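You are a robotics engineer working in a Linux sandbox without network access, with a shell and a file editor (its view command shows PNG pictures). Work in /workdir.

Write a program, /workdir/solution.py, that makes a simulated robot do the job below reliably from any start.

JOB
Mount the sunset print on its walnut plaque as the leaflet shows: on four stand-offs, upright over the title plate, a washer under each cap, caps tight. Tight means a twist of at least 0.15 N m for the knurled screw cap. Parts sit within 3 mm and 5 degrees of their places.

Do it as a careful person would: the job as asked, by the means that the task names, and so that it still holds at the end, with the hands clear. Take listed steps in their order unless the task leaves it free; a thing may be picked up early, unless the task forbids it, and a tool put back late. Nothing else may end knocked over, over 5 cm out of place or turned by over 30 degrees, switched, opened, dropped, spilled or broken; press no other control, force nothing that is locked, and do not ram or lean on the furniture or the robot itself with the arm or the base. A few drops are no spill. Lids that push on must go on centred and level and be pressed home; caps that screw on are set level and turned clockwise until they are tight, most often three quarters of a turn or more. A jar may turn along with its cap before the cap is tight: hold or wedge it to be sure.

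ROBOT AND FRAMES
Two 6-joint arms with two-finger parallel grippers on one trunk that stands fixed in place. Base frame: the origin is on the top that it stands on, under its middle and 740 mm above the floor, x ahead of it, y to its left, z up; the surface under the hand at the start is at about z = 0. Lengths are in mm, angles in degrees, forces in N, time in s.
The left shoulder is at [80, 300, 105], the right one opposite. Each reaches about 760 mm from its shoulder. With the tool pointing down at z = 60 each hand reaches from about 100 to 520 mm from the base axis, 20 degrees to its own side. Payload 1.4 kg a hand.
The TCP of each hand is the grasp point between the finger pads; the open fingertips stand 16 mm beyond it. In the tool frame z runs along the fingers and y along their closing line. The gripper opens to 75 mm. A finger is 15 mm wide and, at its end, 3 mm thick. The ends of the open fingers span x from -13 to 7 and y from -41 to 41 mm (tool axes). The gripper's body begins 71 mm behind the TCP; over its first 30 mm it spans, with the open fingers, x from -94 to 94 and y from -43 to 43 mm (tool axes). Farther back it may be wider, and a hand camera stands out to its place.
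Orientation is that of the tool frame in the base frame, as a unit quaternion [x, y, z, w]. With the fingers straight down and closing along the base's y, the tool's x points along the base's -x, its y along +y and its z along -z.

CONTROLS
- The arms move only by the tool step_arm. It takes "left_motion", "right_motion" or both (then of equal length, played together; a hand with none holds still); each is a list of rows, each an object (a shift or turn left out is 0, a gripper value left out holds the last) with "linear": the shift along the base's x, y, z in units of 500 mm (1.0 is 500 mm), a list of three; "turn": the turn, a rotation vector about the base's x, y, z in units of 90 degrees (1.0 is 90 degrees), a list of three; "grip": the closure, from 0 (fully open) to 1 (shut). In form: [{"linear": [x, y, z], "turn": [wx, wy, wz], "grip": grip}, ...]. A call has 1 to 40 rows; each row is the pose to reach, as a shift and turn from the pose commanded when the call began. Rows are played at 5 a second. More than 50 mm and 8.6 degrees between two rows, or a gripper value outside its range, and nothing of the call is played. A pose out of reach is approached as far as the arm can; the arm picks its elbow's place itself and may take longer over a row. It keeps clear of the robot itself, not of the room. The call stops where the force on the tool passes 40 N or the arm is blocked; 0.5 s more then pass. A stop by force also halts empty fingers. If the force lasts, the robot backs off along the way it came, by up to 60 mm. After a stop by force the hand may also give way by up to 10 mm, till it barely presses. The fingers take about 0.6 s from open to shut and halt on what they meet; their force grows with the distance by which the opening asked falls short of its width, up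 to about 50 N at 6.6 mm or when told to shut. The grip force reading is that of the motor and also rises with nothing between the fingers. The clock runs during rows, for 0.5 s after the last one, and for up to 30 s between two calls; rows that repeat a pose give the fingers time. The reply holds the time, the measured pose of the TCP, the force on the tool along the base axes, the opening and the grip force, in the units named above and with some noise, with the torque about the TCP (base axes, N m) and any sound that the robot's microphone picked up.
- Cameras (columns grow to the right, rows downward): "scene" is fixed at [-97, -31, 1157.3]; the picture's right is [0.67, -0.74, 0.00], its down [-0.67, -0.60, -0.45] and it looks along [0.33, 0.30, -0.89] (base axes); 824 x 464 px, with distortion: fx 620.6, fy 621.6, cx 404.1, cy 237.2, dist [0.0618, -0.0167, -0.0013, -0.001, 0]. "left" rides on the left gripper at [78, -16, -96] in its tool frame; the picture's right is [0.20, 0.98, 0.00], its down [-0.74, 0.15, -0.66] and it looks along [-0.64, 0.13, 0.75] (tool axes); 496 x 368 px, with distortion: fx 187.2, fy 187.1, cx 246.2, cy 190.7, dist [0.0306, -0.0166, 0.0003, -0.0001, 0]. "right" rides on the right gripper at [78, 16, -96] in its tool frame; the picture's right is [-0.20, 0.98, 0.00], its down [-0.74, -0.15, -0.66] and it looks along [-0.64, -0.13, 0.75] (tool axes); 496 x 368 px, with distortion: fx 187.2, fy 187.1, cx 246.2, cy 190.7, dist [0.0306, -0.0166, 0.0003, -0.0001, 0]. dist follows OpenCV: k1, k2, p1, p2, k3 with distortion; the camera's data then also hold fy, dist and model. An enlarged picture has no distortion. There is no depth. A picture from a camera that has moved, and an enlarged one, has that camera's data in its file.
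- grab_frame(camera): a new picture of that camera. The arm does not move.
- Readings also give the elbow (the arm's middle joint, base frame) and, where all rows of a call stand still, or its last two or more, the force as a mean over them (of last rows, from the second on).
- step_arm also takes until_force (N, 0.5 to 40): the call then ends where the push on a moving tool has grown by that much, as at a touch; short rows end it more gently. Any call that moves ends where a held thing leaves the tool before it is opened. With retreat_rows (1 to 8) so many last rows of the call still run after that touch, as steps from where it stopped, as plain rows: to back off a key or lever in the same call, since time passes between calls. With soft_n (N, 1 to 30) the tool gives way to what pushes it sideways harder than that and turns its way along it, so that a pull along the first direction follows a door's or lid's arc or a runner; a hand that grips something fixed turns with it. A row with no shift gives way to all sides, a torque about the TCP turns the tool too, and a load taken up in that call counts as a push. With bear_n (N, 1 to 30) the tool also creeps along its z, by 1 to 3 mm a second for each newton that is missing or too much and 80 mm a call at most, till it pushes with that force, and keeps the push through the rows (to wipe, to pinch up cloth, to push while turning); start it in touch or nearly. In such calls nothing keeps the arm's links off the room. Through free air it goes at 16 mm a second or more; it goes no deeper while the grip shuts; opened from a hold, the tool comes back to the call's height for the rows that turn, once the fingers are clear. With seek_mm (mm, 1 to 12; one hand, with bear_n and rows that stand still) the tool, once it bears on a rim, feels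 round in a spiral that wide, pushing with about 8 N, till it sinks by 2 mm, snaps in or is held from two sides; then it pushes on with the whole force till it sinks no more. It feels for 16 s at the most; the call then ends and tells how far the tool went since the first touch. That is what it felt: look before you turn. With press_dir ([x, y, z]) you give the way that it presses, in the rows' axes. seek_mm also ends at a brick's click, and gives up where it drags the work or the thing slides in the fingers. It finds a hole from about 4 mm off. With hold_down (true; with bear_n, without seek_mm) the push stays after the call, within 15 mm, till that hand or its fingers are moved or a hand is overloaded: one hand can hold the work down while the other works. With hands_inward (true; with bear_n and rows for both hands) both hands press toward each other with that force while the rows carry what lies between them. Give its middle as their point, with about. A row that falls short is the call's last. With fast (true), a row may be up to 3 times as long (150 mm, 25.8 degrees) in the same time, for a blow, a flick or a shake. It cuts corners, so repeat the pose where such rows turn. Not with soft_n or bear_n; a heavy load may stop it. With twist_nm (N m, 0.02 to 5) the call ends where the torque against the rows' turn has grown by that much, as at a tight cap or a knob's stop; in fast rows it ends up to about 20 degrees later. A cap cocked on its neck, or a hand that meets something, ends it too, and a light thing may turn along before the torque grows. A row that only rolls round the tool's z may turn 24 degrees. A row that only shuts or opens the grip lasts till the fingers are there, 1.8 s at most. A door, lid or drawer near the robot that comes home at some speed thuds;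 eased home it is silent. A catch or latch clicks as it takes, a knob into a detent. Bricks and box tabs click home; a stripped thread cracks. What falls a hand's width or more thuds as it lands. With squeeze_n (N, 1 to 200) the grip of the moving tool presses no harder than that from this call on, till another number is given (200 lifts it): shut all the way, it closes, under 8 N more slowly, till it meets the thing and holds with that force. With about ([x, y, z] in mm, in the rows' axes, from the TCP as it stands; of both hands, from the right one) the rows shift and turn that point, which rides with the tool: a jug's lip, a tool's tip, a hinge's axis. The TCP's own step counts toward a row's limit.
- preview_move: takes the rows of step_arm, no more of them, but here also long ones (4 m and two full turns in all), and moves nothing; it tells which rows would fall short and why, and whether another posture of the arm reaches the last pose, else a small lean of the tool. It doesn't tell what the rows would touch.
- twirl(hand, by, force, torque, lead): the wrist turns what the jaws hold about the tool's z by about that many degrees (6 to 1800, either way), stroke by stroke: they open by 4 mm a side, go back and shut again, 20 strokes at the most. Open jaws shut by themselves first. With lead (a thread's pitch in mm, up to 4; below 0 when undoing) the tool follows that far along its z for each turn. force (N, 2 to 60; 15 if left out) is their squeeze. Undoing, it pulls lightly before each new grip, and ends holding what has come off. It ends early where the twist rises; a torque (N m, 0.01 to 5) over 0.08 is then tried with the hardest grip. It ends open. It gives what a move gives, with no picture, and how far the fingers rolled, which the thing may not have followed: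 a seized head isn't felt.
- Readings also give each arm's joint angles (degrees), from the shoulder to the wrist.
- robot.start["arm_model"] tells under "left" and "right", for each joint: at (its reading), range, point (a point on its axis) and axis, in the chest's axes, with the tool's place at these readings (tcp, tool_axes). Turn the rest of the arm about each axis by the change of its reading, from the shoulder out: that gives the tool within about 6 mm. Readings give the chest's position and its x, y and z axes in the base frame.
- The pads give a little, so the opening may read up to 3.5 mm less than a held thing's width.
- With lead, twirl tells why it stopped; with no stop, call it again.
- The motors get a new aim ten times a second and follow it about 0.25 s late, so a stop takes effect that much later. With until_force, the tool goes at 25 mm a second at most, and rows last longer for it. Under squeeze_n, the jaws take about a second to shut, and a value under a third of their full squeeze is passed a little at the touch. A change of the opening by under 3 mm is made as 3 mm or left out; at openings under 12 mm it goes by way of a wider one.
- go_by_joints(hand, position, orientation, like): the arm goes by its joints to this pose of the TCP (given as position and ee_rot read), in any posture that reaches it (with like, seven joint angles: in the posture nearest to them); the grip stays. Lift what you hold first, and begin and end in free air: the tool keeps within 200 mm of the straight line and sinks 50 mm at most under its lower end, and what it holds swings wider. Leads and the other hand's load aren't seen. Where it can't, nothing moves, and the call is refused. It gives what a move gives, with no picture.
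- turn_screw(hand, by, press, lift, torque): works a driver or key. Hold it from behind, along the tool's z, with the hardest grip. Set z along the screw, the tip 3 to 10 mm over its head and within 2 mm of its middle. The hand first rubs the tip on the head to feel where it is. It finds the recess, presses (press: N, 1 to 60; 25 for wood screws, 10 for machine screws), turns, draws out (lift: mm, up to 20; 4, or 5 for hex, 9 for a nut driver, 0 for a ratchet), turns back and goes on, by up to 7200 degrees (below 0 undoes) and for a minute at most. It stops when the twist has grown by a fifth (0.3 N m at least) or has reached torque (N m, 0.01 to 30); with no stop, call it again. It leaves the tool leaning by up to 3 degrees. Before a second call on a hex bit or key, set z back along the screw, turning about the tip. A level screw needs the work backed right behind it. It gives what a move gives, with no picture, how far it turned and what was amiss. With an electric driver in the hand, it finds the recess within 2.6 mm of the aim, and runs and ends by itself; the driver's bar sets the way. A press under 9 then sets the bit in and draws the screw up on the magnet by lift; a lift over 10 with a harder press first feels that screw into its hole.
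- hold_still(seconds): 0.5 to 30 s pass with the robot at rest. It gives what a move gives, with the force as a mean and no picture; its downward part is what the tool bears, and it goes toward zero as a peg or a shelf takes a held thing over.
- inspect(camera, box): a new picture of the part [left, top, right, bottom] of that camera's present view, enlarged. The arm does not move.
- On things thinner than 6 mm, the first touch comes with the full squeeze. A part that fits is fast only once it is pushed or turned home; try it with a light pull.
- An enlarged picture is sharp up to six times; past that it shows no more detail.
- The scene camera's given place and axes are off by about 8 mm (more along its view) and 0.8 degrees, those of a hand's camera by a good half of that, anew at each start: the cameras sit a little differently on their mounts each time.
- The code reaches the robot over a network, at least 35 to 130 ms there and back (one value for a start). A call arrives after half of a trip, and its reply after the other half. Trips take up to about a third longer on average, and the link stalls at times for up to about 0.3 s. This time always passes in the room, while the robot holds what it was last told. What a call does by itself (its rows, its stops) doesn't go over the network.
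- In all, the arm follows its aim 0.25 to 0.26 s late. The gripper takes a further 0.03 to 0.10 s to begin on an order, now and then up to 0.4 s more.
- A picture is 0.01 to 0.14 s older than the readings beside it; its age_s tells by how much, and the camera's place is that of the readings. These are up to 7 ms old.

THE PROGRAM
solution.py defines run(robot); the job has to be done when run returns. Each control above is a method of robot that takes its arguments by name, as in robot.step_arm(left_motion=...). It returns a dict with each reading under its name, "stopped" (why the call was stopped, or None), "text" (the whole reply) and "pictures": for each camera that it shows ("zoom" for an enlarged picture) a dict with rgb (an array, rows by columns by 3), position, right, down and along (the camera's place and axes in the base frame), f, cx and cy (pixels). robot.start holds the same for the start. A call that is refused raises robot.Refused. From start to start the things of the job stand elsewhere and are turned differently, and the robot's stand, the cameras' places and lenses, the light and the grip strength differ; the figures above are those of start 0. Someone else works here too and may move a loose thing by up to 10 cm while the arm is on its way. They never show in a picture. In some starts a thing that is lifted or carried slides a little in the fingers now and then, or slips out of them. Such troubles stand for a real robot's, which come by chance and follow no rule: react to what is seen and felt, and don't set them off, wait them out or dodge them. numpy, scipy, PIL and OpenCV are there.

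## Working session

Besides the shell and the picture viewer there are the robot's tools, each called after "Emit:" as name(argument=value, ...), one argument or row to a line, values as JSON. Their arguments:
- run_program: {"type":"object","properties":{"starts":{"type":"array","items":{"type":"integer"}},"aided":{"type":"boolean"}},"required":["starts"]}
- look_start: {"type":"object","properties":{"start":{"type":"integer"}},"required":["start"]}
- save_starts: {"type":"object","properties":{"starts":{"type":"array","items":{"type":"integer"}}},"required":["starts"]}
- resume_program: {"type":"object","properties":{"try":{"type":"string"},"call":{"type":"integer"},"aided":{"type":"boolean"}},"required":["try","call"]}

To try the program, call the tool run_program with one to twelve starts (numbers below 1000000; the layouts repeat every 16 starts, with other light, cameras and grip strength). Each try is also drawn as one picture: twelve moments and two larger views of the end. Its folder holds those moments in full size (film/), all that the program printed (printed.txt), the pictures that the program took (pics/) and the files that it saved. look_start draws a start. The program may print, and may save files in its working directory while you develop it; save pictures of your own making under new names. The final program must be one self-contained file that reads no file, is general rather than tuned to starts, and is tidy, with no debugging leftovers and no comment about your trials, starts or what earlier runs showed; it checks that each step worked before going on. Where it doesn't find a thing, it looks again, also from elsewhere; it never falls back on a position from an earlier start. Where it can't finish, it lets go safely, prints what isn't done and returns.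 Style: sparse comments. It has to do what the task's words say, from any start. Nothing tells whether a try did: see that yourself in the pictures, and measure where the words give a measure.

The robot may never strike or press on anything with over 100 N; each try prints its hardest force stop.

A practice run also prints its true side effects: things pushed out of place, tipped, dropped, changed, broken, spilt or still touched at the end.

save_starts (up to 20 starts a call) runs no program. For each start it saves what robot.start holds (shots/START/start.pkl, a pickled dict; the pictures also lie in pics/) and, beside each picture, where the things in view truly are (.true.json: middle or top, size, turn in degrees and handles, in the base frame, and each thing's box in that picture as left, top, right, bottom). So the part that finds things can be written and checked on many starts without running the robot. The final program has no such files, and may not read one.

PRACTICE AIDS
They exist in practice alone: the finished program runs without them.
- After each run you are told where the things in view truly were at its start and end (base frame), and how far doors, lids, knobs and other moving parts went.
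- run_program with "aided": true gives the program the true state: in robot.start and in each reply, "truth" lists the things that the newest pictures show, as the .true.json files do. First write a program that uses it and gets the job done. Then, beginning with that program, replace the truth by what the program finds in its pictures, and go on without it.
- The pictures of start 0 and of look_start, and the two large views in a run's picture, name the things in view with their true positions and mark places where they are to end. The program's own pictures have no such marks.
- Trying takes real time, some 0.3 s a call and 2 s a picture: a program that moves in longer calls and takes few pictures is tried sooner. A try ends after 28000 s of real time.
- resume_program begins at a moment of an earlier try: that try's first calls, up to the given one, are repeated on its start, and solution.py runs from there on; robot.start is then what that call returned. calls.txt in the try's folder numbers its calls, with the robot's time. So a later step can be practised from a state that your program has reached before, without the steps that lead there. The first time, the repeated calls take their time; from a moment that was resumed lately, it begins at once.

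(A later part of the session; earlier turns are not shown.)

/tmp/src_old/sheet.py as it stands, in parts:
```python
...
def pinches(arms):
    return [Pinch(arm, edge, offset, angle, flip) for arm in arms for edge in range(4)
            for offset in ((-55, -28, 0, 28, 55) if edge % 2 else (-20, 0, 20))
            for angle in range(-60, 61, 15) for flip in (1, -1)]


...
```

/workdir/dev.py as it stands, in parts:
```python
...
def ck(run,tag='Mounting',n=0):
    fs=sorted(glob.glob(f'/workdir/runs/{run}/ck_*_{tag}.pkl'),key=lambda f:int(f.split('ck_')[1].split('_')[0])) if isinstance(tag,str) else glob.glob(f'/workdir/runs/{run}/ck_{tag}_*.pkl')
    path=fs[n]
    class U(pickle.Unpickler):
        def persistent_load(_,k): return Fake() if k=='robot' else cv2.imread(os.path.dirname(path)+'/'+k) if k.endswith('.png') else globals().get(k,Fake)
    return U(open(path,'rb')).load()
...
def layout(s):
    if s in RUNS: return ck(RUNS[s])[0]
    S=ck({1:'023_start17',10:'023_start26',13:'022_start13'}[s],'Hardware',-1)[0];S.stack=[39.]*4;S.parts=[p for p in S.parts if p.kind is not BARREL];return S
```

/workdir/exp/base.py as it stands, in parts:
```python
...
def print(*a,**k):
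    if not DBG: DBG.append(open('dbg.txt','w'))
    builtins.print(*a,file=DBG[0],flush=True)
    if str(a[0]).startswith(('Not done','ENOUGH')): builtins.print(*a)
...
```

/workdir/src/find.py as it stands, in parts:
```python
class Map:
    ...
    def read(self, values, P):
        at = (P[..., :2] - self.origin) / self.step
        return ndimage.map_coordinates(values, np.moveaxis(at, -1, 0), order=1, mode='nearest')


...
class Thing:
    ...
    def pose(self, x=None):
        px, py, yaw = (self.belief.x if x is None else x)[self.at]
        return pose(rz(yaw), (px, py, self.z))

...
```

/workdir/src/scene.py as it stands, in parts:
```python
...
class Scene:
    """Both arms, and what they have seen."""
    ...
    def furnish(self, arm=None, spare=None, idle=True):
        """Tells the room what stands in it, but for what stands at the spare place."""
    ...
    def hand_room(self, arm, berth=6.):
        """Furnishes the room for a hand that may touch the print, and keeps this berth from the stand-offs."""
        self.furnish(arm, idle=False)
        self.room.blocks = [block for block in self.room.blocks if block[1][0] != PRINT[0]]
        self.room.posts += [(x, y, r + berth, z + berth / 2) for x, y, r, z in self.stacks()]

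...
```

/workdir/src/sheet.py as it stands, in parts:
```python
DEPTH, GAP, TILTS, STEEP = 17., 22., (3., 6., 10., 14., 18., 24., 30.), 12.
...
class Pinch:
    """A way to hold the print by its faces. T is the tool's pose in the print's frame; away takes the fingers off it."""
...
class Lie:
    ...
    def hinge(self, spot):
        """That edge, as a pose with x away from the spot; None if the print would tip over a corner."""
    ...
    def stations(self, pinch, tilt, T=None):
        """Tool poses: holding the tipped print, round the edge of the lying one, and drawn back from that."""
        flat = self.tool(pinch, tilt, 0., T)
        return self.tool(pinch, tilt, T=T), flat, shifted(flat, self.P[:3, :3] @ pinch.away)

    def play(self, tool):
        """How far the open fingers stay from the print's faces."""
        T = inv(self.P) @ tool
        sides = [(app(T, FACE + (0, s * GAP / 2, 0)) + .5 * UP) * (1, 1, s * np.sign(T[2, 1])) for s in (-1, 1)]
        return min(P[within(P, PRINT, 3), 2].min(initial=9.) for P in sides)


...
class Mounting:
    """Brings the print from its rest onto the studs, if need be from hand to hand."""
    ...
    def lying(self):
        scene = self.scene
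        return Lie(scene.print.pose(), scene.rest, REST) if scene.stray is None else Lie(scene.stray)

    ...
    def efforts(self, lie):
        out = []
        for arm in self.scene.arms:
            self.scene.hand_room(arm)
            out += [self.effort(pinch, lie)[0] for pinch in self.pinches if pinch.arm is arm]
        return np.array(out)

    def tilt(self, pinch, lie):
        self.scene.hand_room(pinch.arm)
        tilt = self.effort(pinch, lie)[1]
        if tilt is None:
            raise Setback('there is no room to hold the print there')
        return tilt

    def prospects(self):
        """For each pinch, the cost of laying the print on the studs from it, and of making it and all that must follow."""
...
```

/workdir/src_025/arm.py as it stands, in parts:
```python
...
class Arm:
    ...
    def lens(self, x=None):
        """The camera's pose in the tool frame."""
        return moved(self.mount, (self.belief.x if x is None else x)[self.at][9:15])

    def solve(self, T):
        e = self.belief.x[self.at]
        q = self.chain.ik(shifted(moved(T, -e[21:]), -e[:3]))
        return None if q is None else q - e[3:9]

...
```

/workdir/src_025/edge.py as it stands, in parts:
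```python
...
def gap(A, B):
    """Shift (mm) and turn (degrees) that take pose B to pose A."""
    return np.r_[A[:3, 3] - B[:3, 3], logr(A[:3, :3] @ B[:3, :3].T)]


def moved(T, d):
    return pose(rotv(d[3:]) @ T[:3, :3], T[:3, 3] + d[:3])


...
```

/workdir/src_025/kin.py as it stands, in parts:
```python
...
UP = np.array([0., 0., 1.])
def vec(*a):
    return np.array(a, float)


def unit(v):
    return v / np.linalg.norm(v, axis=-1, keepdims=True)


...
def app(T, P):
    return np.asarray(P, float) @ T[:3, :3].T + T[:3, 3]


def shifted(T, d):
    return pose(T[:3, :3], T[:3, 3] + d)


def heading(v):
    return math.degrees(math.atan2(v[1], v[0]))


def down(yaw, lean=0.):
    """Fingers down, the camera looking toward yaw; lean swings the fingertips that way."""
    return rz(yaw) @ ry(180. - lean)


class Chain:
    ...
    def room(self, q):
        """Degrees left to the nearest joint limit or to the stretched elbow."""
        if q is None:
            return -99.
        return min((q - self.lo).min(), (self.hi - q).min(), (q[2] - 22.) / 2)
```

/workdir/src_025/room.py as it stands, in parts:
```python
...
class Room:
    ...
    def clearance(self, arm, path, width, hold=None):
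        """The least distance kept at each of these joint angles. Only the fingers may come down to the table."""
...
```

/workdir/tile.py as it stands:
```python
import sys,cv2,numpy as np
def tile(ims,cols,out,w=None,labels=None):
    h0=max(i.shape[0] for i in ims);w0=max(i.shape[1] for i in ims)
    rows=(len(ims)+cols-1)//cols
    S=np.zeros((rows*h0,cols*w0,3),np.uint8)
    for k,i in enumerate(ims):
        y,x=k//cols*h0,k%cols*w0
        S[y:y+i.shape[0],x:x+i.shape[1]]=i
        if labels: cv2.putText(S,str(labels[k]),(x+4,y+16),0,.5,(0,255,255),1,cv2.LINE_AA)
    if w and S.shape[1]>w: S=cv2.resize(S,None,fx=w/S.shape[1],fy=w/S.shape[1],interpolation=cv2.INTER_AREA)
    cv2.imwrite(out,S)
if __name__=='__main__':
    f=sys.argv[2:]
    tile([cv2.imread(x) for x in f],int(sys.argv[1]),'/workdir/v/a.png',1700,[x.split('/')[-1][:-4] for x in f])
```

```bash
cd /workdir && cat > t.py <<'E'
exec(open('dev.py').read())
import builtins
for s in (15,'025_start47',11,3,2,7):
  S=layout(s) if isinstance(s,int) else ck(s)[0];S.stray=None
  M=Mounting(S);hr=Scene.hand_room
  print('==',s,S.plaque.pose()[:2,3].round(),heading(S.plaque.pose()[:3,0]),S.print.pose()[:2,3].round(),heading(S.print.pose()[:3,0]))
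  for b in (0.,3.,6.):
    S.hand_room=lambda arm,berth=b:hr(S,arm,berth)
    e=M.efforts(M.lying());w=M.prospects()[1];c=e+w
    print(b,[(M.pinches[i].name,round(float(e[i]),1),round(float(w[i]),1),M.tilt(M.pinches[i],M.lying())) for i in np.argsort(c)[:4] if np.isfinite(c[i])], np.isfinite(e).sum())
E
python3 t.py
```

```text
== 15 [292. 112.] -79.87655350552637 [245. 375.] -82.66791735915753
0.0 [(('r', 2, -20, -15, 1), 3.8, 1.7, 24.0)] 1
3.0 [(('r', 2, -20, -15, 1), 5.5, 1.7, 30.0)] 1
6.0 [] 0
== 025_start47 [290. 113.] -79.75817444157722 [244. 375.] -82.74354826869981
0.0 [(('r', 2, -20, -15, 1), 3.9, 1.7, 24.0)] 1
3.0 [(('r', 2, -20, -15, 1), 5.8, 1.7, 30.0)] 1
6.0 [(('r', 2, -20, -15, 1), 6.2, 2.5, 30.0)] 1
== 11 [286. 410.] 88.22455900364191 [354. 669.] -109.02619074171382
0.0 [(('l', 1, 0, 15, 1), 2.7, 8.7, 18.0), (('l', 1, -28, 15, 1), 2.7, 8.9, 18.0), (('l', 1, 28, 15, 1), 2.8, 8.9, 18.0), (('l', 1, 0, 30, 1), 3.7, 8.2, 24.0)] 16
3.0 [(('l', 1, 0, 15, 1), 2.7, 8.7, 18.0), (('l', 1, -28, 15, 1), 2.7, 8.9, 18.0), (('l', 1, 28, 15, 1), 2.8, 8.9, 18.0), (('l', 1, 0, 30, 1), 3.7, 8.2, 24.0)] 15
6.0 [(('l', 1, 0, 15, 1), 2.7, 8.8, 18.0), (('l', 1, -28, 15, 1), 2.7, 9.0, 18.0), (('l', 1, 28, 15, 1), 2.8, 9.0, 18.0), (('l', 1, 0, 30, 1), 3.7, 8.2, 24.0)] 15
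== 3 [187. 569.] -6.915678382442832 [212. 795.] -89.48341169970651
0.0 [(('l', 2, 0, 0, 1), 1.9, 7.7, 18.0), (('l', 2, -20, 0, 1), 1.9, 7.8, 18.0), (('l', 2, 20, 0, 1), 2.2, 7.8, 18.0), (('l', 2, 20, 15, 1), 2.0, 8.2, 18.0)] 17
3.0 [(('l', 2, 0, 0, 1), 1.9, 7.7, 18.0), (('l', 2, -20, 0, 1), 1.9, 7.8, 18.0), (('l', 2, 20, 15, 1), 2.0, 8.2, 18.0), (('l', 2, 0, 15, 1), 2.0, 8.2, 18.0)] 15
6.0 [(('l', 2, 0, 0, 1), 1.9, 7.7, 18.0), (('l', 2, -20, 0, 1), 1.9, 7.8, 18.0), (('l', 2, 20, 15, 1), 2.0, 8.2, 18.0), (('l', 2, 0, 15, 1), 2.0, 8.2, 18.0)] 15
== 2 [316.  91.] -90.18417603986424 [246. 414.] -51.142014872047106
0.0 [(('r', 2, 0, -30, 1), 3.6, 2.9, 24.0), (('r', 2, 20, -30, 1), 3.0, 3.8, 24.0), (('r', 2, 0, -45, 1), 3.0, 4.5, 24.0), (('r', 2, -20, -45, 1), 3.0, 4.5, 24.0)] 12
3.0 [(('r', 2, 0, -30, 1), 3.6, 2.9, 24.0), (('r', 2, 20, -30, 1), 3.0, 3.8, 24.0), (('r', 2, 0, -45, 1), 3.0, 4.5, 24.0), (('r', 2, -20, -45, 1), 3.0, 4.5, 24.0)] 12
6.0 [(('r', 2, 0, -30, 1), 3.6, 2.9, 24.0), (('r', 2, 20, -30, 1), 3.0, 3.8, 24.0), (('r', 2, -20, -45, 1), 3.0, 4.5, 24.0), (('r', 2, 0, -45, 1), 3.1, 4.5, 24.0)] 12
== 7 [286. 215.] -169.96352234653142 [306. 487.] -57.73550367524055
0.0 [(('l', 2, -20, -30, -1), 3.1, 2.9, 24.0), (('l', 1, 55, -15, 1), 1.2, 4.8, 14.0), (('l', 1, 28, -15, 1), 2.1, 4.4, 18.0), (('l', 1, 0, -30, 1), 2.0, 5.9, 18.0)] 17
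3.0 [(('l', 2, -20, -30, -1), 3.1, 2.9, 24.0), (('l', 1, 55, -15, 1), 1.2, 4.8, 14.0), (('l', 1, 28, -15, 1), 2.1, 4.4, 18.0), (('l', 1, 0, -30, 1), 2.0, 5.9, 18.0)] 17
6.0 [(('l', 2, -20, -30, -1), 3.1, 2.9, 24.0), (('l', 1, 55, -15, 1), 1.2, 4.8, 14.0), (('l', 1, 28, -15, 1), 2.1, 4.4, 18.0), (('l', 1, 0, -30, 1), 2.0, 5.9, 18.0)] 17
```

```bash
cd /workdir && cat > t3.py <<'E'
exec(open('dev.py').read())
S=layout(6);arm=S.right;print(arm.chain.lo,arm.chain.hi)
S.furnish(arm,idle=False)
c=S.plaque.pose()[:3,3]+90*UP
for far in (1.3,1.7,2.2,2.8):
  for lean in (25,40,50):
    o=[]
    for yaw in (40,60,80,100):
        T = pose(down(yaw, lean), c) @ pose(p=-app(arm.lens(), far * 280 * unit(vec(0., -.35, 1.))))
        q=arm.solve(T);o.append(None if q is None else (q.round().astype(int).tolist(),round(float(S.room.clearance(arm,[q],22)[0]))))
    print(far,lean,o)
E
python3 t3.py
```

```text
[-148.  -88.    2.  -88.  -88. -118.] [173. 118. 175.  88.  88. 118.]Traceback (most recent call last):
  File "/workdir/t3.py", line 3, in <module>
    S.furnish(arm,idle=False)
    ~~~~~~~~~^^^^^^^^^^^^^^^^
  File "/workdir/src/scene.py", line 103, in furnish
    if self.stray is not None:
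       ^^^^^^^^^^
AttributeError: 'Scene' object has no attribute 'stray'. Did you mean: 'strain'?
```

```bash
cd /workdir && sed -i 's/S=layout(6);/S=layout(6);S.stray=None;/' t3.py; python3 t3.py; cat > t.py <<'E'
exec(open('dev.py').read())
S=ck('025_start47')[0];S.stray=None
M=Mounting(S);lie=M.lying()
out=[]
for arm in S.arms:
  S.hand_room(arm,0.)
  for edge in range(4):
    for off in (range(-80,81,10) if edge%2 else range(-50,51,10)):
      for ang in np.arange(-75,76,7.5):
        for flip in (1,-1):
          p=Pinch(arm,edge,off,ang,flip)
          if not p.fits or lie.hinge(p.spot) is None: continue
          for tilt in (10,18,24,30,36):
            held,flat,back=lie.stations(p,tilt);tools=flat,back,held,moved(flat,gap(back,flat)/2),shifted(held,25*UP),shifted(back,25*UP)
            qs=[arm.solve(T) for T in tools]
            r=min(map(arm.chain.room,qs))
            if r<3: continue
            c=S.room.clearance(arm,qs,GAP).min()
            if c>2.5:
                b,po=S.room.blocks,S.room.posts;S.room.blocks=[];c2=S.room.clearance(arm,qs,GAP).min();S.room.blocks=b
                out.append((round(float(c),1),round(float(c2),1),p.name,tilt,round(float(r)),round(float(lie.play(flat)),1),round(float(qs[0][4]))))
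for o in sorted(out,reverse=True)[:45]: print(o)
print(len(out),[o for o in out if o[2][0]=='l'])
E
python3 t.py
```

```text
[-148.  -88.    2.  -88.  -88. -118.] [173. 118. 175.  88.  88. 118.]
1.3 25 [None, None, None, None]
1.3 40 [None, None, None, None]
1.3 50 [None, None, None, None]
1.7 25 [None, None, None, None]
1.7 40 [None, None, None, None]
1.7 50 [None, ([89, 49, 16, 64, -21, 21], -23), ([71, 30, 52, 45, 8, -4], 73), None]
2.2 25 [None, None, None, None]
2.2 40 [None, None, None, None]
2.2 50 [None, ([101, 17, 56, 60, -29, 30], -81), ([69, 1, 78, 48, 9, -6], 75), None]
2.8 25 [None, None, None, None]
2.8 40 [None, None, None, None]
2.8 50 [None, ([124, 11, 46, 91, -43, 55], -61), ([62, -23, 80, 69, 15, -11], 78), None]
(12.1, 14.0, ('l', 0, 40, np.float64(60.0), 1), 36, 12, 2.0, -75)
(9.9, 9.9, ('r', 2, -30, np.float64(-22.5), 1), 36, 20, 3.0, 4)
(9.3, 9.3, ('r', 2, -40, np.float64(-30.0), 1), 36, 21, 2.8, -5)
(9.1, 9.1, ('r', 2, -20, np.float64(-15.0), 1), 36, 17, 3.3, 12)
(9.1, 9.1, ('l', 2, -30, np.float64(-22.5), -1), 36, 4, 3.0, 50)
(9.1, 9.1, ('l', 0, 30, np.float64(60.0), 1), 36, 13, 2.0, -75)
(8.7, 8.7, ('l', 2, -40, np.float64(-30.0), -1), 36, 13, 2.8, 55)
(8.1, 8.1, ('r', 2, -40, np.float64(-30.0), 1), 30, 28, 4.3, -3)
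(7.4, 7.4, ('l', 2, -40, np.float64(-30.0), -1), 30, 9, 4.3, 58)
(6.6, 6.6, ('r', 2, -30, np.float64(-22.5), 1), 30, 27, 4.5, 6)
(6.3, 6.3, ('r', 2, -50, np.float64(-37.5), 1), 36, 22, 2.7, -13)
(6.1, 6.1, ('l', 2, -50, np.float64(-37.5), -1), 36, 25, 2.7, 59)
(5.7, 5.7, ('r', 2, -10, np.float64(-7.5), 1), 36, 14, 3.7, 20)
(5.1, 5.1, ('r', 2, -10, np.float64(-15.0), 1), 36, 19, 3.3, 12)
(4.9, 4.9, ('r', 2, -30, np.float64(-22.5), 1), 24, 33, 6.0, 8)
(4.9, 4.9, ('l', 0, 20, np.float64(60.0), 1), 36, 9, 2.0, -74)
(4.8, 4.8, ('r', 2, 40, np.float64(-15.0), -1), 24, 18, 6.2, 1)
(4.7, 4.7, ('r', 2, -40, np.float64(-30.0), 1), 24, 34, 5.8, -1)
(4.3, 4.3, ('r', 2, -20, np.float64(-15.0), 1), 30, 25, 4.8, 15)
(4.2, 4.2, ('r', 2, -30, np.float64(-15.0), 1), 36, 16, 3.3, 13)
(4.0, 4.7, ('r', 2, 40, np.float64(-15.0), -1), 18, 20, 7.5, 1)
(3.9, 3.9, ('l', 2, -30, np.float64(-30.0), -1), 36, 10, 2.8, 54)
(3.7, 3.7, ('r', 2, 0, np.float64(-7.5), 1), 36, 16, 3.7, 20)
(3.5, 3.5, ('r', 2, -10, np.float64(22.5), -1), 18, 3, 7.4, 57)
(3.5, 3.5, ('r', 2, -30, np.float64(-30.0), 1), 36, 22, 2.8, -5)
(3.5, 3.5, ('r', 2, -50, np.float64(-37.5), 1), 30, 29, 4.2, -12)
(3.4, 3.4, ('r', 2, -10, np.float64(-15.0), 1), 30, 27, 4.8, 14)
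(3.4, 3.4, ('l', 2, -50, np.float64(-37.5), -1), 30, 21, 4.2, 63)
(3.3, 3.3, ('r', 2, 40, np.float64(-7.5), -1), 36, 13, 3.7, 8)
(3.3, 3.3, ('r', 2, 40, np.float64(-7.5), -1), 30, 15, 5.1, 10)
(3.3, 3.3, ('l', 2, -40, np.float64(-30.0), -1), 24, 5, 5.8, 61)
(3.2, 3.2, ('r', 2, -20, np.float64(-22.5), 1), 36, 21, 3.0, 3)
(3.1, 3.1, ('r', 2, -20, np.float64(-15.0), 1), 24, 31, 6.2, 17)
(3.0, 3.0, ('r', 2, 40, np.float64(-15.0), -1), 30, 17, 4.8, 0)
(2.8, 2.8, ('r', 2, 0, np.float64(-7.5), 1), 30, 24, 5.1, 22)
(2.7, 3.7, ('r', 2, 40, np.float64(-22.5), -1), 18, 21, 7.4, -9)
(2.7, 2.7, ('r', 2, -20, np.float64(-7.5), 1), 36, 12, 3.7, 21)
(2.6, 2.6, ('r', 2, 30, np.float64(-22.5), -1), 24, 19, 6.0, -8)
(2.6, 2.6, ('r', 2, -30, np.float64(-22.5), 1), 18, 37, 7.3, 10)
(2.6, 2.6, ('r', 2, -40, np.float64(-22.5), 1), 36, 18, 3.0, 5)
40 [(4.9, 4.9, ('l', 0, 20, np.float64(60.0), 1), 36, 9, 2.0, -74), (9.1, 9.1, ('l', 0, 30, np.float64(60.0), 1), 36, 13, 2.0, -75), (12.1, 14.0, ('l', 0, 40, np.float64(60.0), 1), 36, 12, 2.0, -75), (3.4, 3.4, ('l', 2, -50, np.float64(-37.5), -1), 30, 21, 4.2, 63), (6.1, 6.1, ('l', 2, -50, np.float64(-37.5), -1), 36, 25, 2.7, 59), (3.3, 3.3, ('l', 2, -40, np.float64(-30.0), -1), 24, 5, 5.8, 61), (7.4, 7.4, ('l', 2, -40, np.float64(-30.0), -1), 30, 9, 4.3, 58), (8.7, 8.7, ('l', 2, -40, np.float64(-30.0), -1), 36, 13, 2.8, 55), (3.9, 3.9, ('l', 2, -30, np.float64(-30.0), -1), 36, 10, 2.8, 54), (9.1, 9.1, ('l', 2, -30, np.float64(-22.5), -1), 36, 4, 3.0, 50)]
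```

```bash
cd /workdir && for f in runs/02[345]_*/dbg.txt; do echo "${f:5:11}: $(grep -E '^    sheet|lay tilt|^  holes' $f | awk '/holes/{if(h++)next} {print}' | cut -c1-110 | tr -s ' ' | head -6 | tr '\n' '|')"; done | cut -c1-330
```

```text
023_start16:  sheet [ 2.03 -0.72 0.01 0.27 -0.35 0.17] vis 0.94| sheet [ 2.1 0.19 0.14 0.18 -0.03 0.2 ] vis 0.94| sheet [ 2.96 0.42 0.32 -0.16 0.01 0.07] vis 0.94| sheet [3.2 0.38 0.38 0.52 0.21 0.37] vis 0.94| sheet [ 3.18 0.24 0.46 -0.11 0.04 0.37] vis 0.94| sheet [ 3.2 0.25 0.53 -0.19 0.08 0.36] vis 0.94|
023_start17: 
023_start19:  sheet [0. 0. 0. 0. 0. 0.] vis 0.27| sheet [0. 0. 0. 0. 0. 0.] vis 0.27| sheet [0. 0. 0. 0. 0. 0.] vis 0.28| sheet [0. 0. 0. 0. 0. 0.] vis 0.27| sheet [0. 0. 0. 0. 0. 0.] vis 0.30| sheet [0. 0. 0. 0. 0. 0.] vis 0.28|
023_start20:  sheet [-4.47 -3.38 -0.01 -0.14 -0.93 0.59] vis 0.57| sheet [-6.09 -3.46 0.08 0.85 -0.7 0.23] vis 0.88| sheet [-6.56 -3.21 0.25 1.02 -0.59 0.25] vis 0.88| sheet [-6.81 -3.34 0.37 1.13 -0.58 0.33] vis 0.88| sheet [-6.79 -3.34 0.47 1.23 -0.63 0.22] vis 0.88| sheet [-6.83 -3.23 0.58 1.29 0.06 0.23] vis 0.88|
023_start21:  sheet [-1.2 1.58 0.03 -0.55 -0.85 -0.29] vis 0.95| sheet [-2.76 2.65 -0.04 -0.44 -0.54 -0.47] vis 0.71| sheet [-3.33 2.9 0.13 -0.07 -0.27 -0.37] vis 0.88| sheet [-3.44 2.84 0.27 0.54 -0.5 -0.42] vis 0.88| sheet [-3.52 3.14 0.36 -0.45 -0.65 -0.56] vis 0.86| sheet [-3.58 3.42 0.42 -0.63 -0.7 -0.6 ] vis 0.87|
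023_start23:  sheet [-0.2 5.31 0.05 -0.34 -0.29 -1.95] vis 0.95| sheet [ 1.65 3.74 0.14 0.43 -0.09 -1.67] vis 0.84| sheet [ 0.7 3.69 0.16 0.4 0.04 -1.68] vis 0.91| sheet [ 1.35 3.64 0.16 0.45 -0. -1.72] vis 0.91| sheet [ 1.61 3.8 0.18 0.44 -0.01 -1.76] vis 0.90| sheet [ 1.69 3.9 0.21 0.51 -0.06 -1.77] vis 0.90|
023_start25:  sheet [0. 0. 0. 0. 0. 0.] vis 0.59| sheet [-9.18 5.69 -0.23 1.43 -1.28 -4.97] vis 0.81| sheet [ 3.25 5.32 -0.12 1.72 -0.32 -0.61] vis 0.91| sheet [ 3.46 5.65 -0.15 1.61 -0.28 -0.79] vis 0.86|
023_start26: 
023_start27:  sheet [-6.08 -1.07 -0. 0.11 -0.83 -0.32] vis 0.89| sheet [-6.5 0.27 -0.01 1.27 -0.97 -0.24] vis 0.93| sheet [ 0.15 0.91 0.01 0.4 -0.63 0.15] vis 0.94| sheet [-0.37 1.27 0. 0.42 -0.06 0.36] vis 0.94| sheet [ 0.28 1.06 0.04 0.04 -0.44 -0.05] vis 0.95| sheet [-0.19 1.21 0.02 -0.07 0.13 0.16] vis 0.94|
023_start28:  sheet [ 3.51 1.55 -0.01 -0.33 0.17 0.15] vis 0.58| sheet [ 4.61 3.08 0.15 -0.25 0.76 -0.24] vis 0.90| sheet [ 5.39 2.58 0.41 -0.02 0.72 -0.63] vis 0.93| sheet [ 2.51 1.09 0.62 -0.09 0.54 0.28] vis 0.91| sheet [2.69 1.25 0.75 0.05 0.65 0.05] vis 0.93| sheet [ 2.55 1.14 0.91 -0.2 0.46 0.51] vis 0.91|
023_start30:  sheet [-9.15 -2.15 -0.16 -0.2 -0.97 0.51] vis 0.90| sheet [-8.69 -1.21 -0.33 0.54 -1.09 0.48] vis 0.93| sheet [-0.58 -1.27 -0.31 0.44 -0.55 -0.67] vis 0.92| sheet [-3.34 0.74 0.12 0.36 -0.55 -0.97] vis 0.81| sheet [-4.44 1.46 0.22 0.5 -0.62 -1.09] vis 0.83| sheet [-4.66 1.56 0.24 0.57 -0.58 -1.08] vis 0.84|
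023_start31:  sheet [-6.62 -6.22 0.02 0.02 -1.06 0.18] vis 0.59| sheet [-8.24 -4.33 0.1 0.74 -0.9 -0.05] vis 0.84| sheet [-8.4 -3.57 0.17 0.72 -0.84 0. ] vis 0.87| sheet [-8.58 -3.4 0.21 0.87 -0.55 -0.01] vis 0.88| sheet [-8.34 -3.48 0.25 0.79 -0.75 -0.05] vis 0.87| sheet [-8.39 -3.51 0.28 0.75 -0.82 -0.08] vis 0.87|
024_start33:  sheet [ 1.34 1.29 -0.12 0.6 -0.96 0.47] vis 0.95| sheet [ 2.6 2.17 0.04 -0.04 -0.19 0.17] vis 0.96| sheet [-4.65 -1.93 0.13 0.83 -0.4 -0.08] vis 0.95| sheet [-6.24 -2.23 0.06 0.02 -1.31 0.81] vis 0.78| lay tilt 14.0 [-0.75 -0.04 0. 0. 0. 0.3 ]| sheet [-4.31 -3.49 0. 0.34 -1.22 0.27] vis 0.76|
024_start34:  sheet [-6.71 -0.42 0.09 -0.85 -1.3 0.01] vis 0.79| sheet [-6.75 -1.41 0.18 0.23 -1.06 0.15] vis 0.96| lay tilt 14.0 [ 0.1 -0.92 0. 0. 0. -0.04]| holes (np.float64(0.99), 113) [[-3.5, 4.5, 1.3], [-3.5, 2.4, 1.2], [-2.3, 2.4, 0.9], [-2.3, 4.5, 1.0]]|
024_start35:  sheet [0. 0. 0. 0. 0. 0.] vis 0.29| sheet [0. 0. 0. 0. 0. 0.] vis 0.20| sheet [0. 0. 0. 0. 0. 0.] vis 0.00| sheet [-8.98 8.15 -0.02 1.85 -0.27 0.27] vis 0.22| sheet [0. 0. 0. 0. 0. 0.] vis 0.10| sheet [0. 0. 0. 0. 0. 0.] vis 0.19|
024_start37:  sheet [ 0.23 1.89 0.1 -0.27 -0.54 -0.12] vis 0.94| sheet [-1.2 1.78 0.2 -0.13 -0.36 -0.21] vis 0.95| lay tilt 14.0 [-0.17 -0.78 0. 0. 0. -0.05]| holes (np.float64(1.0), 102) [[1.6, -1.3, -9.7], [1.6, 0.2, -10.7], [0.8, 0.1, -9.9], [0.8, -1.3, -8.9]]|
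024_start39:  sheet [-7.1 0.18 0.08 0.1 -1.05 0.53] vis 0.92| sheet [-6.12 2.14 0.05 -0.29 -0.77 2.45] vis 0.96| sheet [ 1.75 -0.82 0.17 0.79 0.9 0.29] vis 0.94| sheet [ 1.75 -0.82 0.17 0.79 0.9 0.29] vis 0.94| lay tilt 3.0 [-0.43 0.12 0. 0. 0. 0.2 ]| holes (np.float64(0.9), 44) [[-3.8, 0.0, 3.5], [-3.8, -0.1, 4.6], [-3.8, -0.1,
024_start40:  sheet [ 5.27 3.73 -0.11 0.49 -0.76 1.17] vis 0.60| sheet [ 5.27 3.73 -0.11 0.49 -0.76 1.17] vis 0.43| sheet [-7.3 -2.42 0.23 0.92 -2.49 -0.96] vis 0.88| sheet [-5.37 -3.5 0.18 0.43 -1.59 -0.51] vis 0.85| lay tilt 10.0 [ 0.47 -0.61 0. 0. 0. 0.27]| sheet [-0.66 -3.73 -0.06 0.53 -1.12 -0.49] vis 0.77|
024_start41:  sheet [0. 0. 0. 0. 0. 0.] vis 0.71| sheet [-6.4 6.16 0.55 -0.19 -0.71 4.5 ] vis 0.93| sheet [ 2.96 0.65 0.1 -0.59 0.35 -0.11] vis 0.93| sheet [ 2.01 -1.17 0.1 -0.45 0.52 0.42] vis 0.59| lay tilt 14.0 [ 0.02 -1.02 0. 0. 0. 0.05]| sheet [ 4.87 2.63 -0.09 -0.5 0.88 -2.02] vis 0.59|
024_start42:  sheet [ 4.32 -3.54 -0.18 -0.19 0.03 -0.02] vis 0.86| sheet [ 3.24 -1.14 -0.18 0.24 0.23 0.3 ] vis 0.89| lay tilt 14.0 [-0.03 -0.88 0. 0. 0. -0.03]| holes (np.float64(1.0), 117) [[-0.3, 1.4, -9.8], [-0.3, 1.0, -10.5], [-0.2, 1.0, -11.0], [-0.2, 1.4, -10.3]]|
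024_start43:  sheet [0. 0. 0. 0. 0. 0.] vis 0.94| sheet [-0.29 2.17 0.19 -0.23 -0.4 -0.24] vis 0.95| sheet [-0.59 -2.87 0.09 0.54 0.65 -0.44] vis 0.94| sheet [-0.35 -0.48 0.09 0.61 0.82 -0.57] vis 0.94| sheet [ 1.78 0.57 -0.14 1.15 -1.63 -0.35] vis 0.95| sheet [ 0.83 -0.95 -0.01 0.32 -0.91 -0.23] vis 0.96|
024_start44:  sheet [0. 0. 0. 0. 0. 0.] vis 0.40| sheet [ 4.9 4.51 0.12 -0.73 0.72 -6.84] vis 0.90| sheet [-1.36 -1.84 0.08 -0.16 -0.04 -0.63] vis 0.94| sheet [-1.96 -2.2 0.03 -0.21 -0.64 -0.5 ] vis 0.56| lay tilt 14.0 [0.31 0.7 0. 0. 0. 0.06]| sheet [-4.25 -5.79 -0.03 -0.53 -1.16 -0.75] vis 0.58|
024_start45:  sheet [-4.32 -1.06 -0.17 0.23 -0.58 0.81] vis 0.91| sheet [-4.6 -1.94 -0.07 0.68 -0.7 0.78] vis 0.93| lay tilt 18.0 [3.05 4.76 0. 0. 0. 0.15]| holes (np.float64(1.0), 134) [[-2.4, 3.7, 1.5], [-2.4, 1.9, 2.1], [-1.4, 1.9, 2.0], [-1.4, 3.7, 1.4]]|
024_start46:  sheet [ 6.42 -3.93 -0.33 -0.8 -0.6 4.1 ] vis 0.33| sheet [ 6.42 -3.93 -0.33 -0.8 -0.6 4.1 ] vis 0.15| sheet [ 0.82 -5.48 0.05 0.11 1.25 -2.53] vis 0.43| sheet [ 1.23 -2.44 0.07 -0.11 1.16 -3.02] vis 0.30| sheet [0. 0. 0. 0. 0. 0.] vis 0.01| sheet [-3.74 8.29 -0.19 2.77 1.5 -1.17] vis 0.74|
025_start33: 
025_start40: 
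025_start41: 
025_start43: 
025_start44: 
025_start45:  sheet True [-2.67 -2.39 0.07 -0.08 -0.85 0.22]| lay tilt 18.0 [1.68 1.34 0. 0. 0. 0.06]| holes [[-1.5, 2.7, 0.4], [-1.5, 1.2, 0.6], [-0.7, 1.2, 0.5], [-0.7, 2.7, 0.3]]|
025_start46: 
025_start47:  sheet True [-8.92 -6.8 0.02 0.3 -1.41 -0.06]| lay tilt 6.0 [5.58 8.57 0. 0. 0. 1.25]| holes [[0.9, 5.5, -0.1], [0.9, 5.4, 1.3], [1.0, 5.4, -0.0], [1.0, 5.5, -1.4]]|
025_start48: 
025_start52:  sheet True [-7.24 -3.57 0.17 0.26 -0.3 0.85]| lay tilt 18.0 [ 0.3 0.2 0. 0. 0. -0.08]| holes [[-0.2, -0.4, -11.0], [-0.2, 0.3, -11.5], [-0.6, 0.3, -11.2], [-0.6, -0.4, -10.8]]|
025_start54: 
025_start58: 
```

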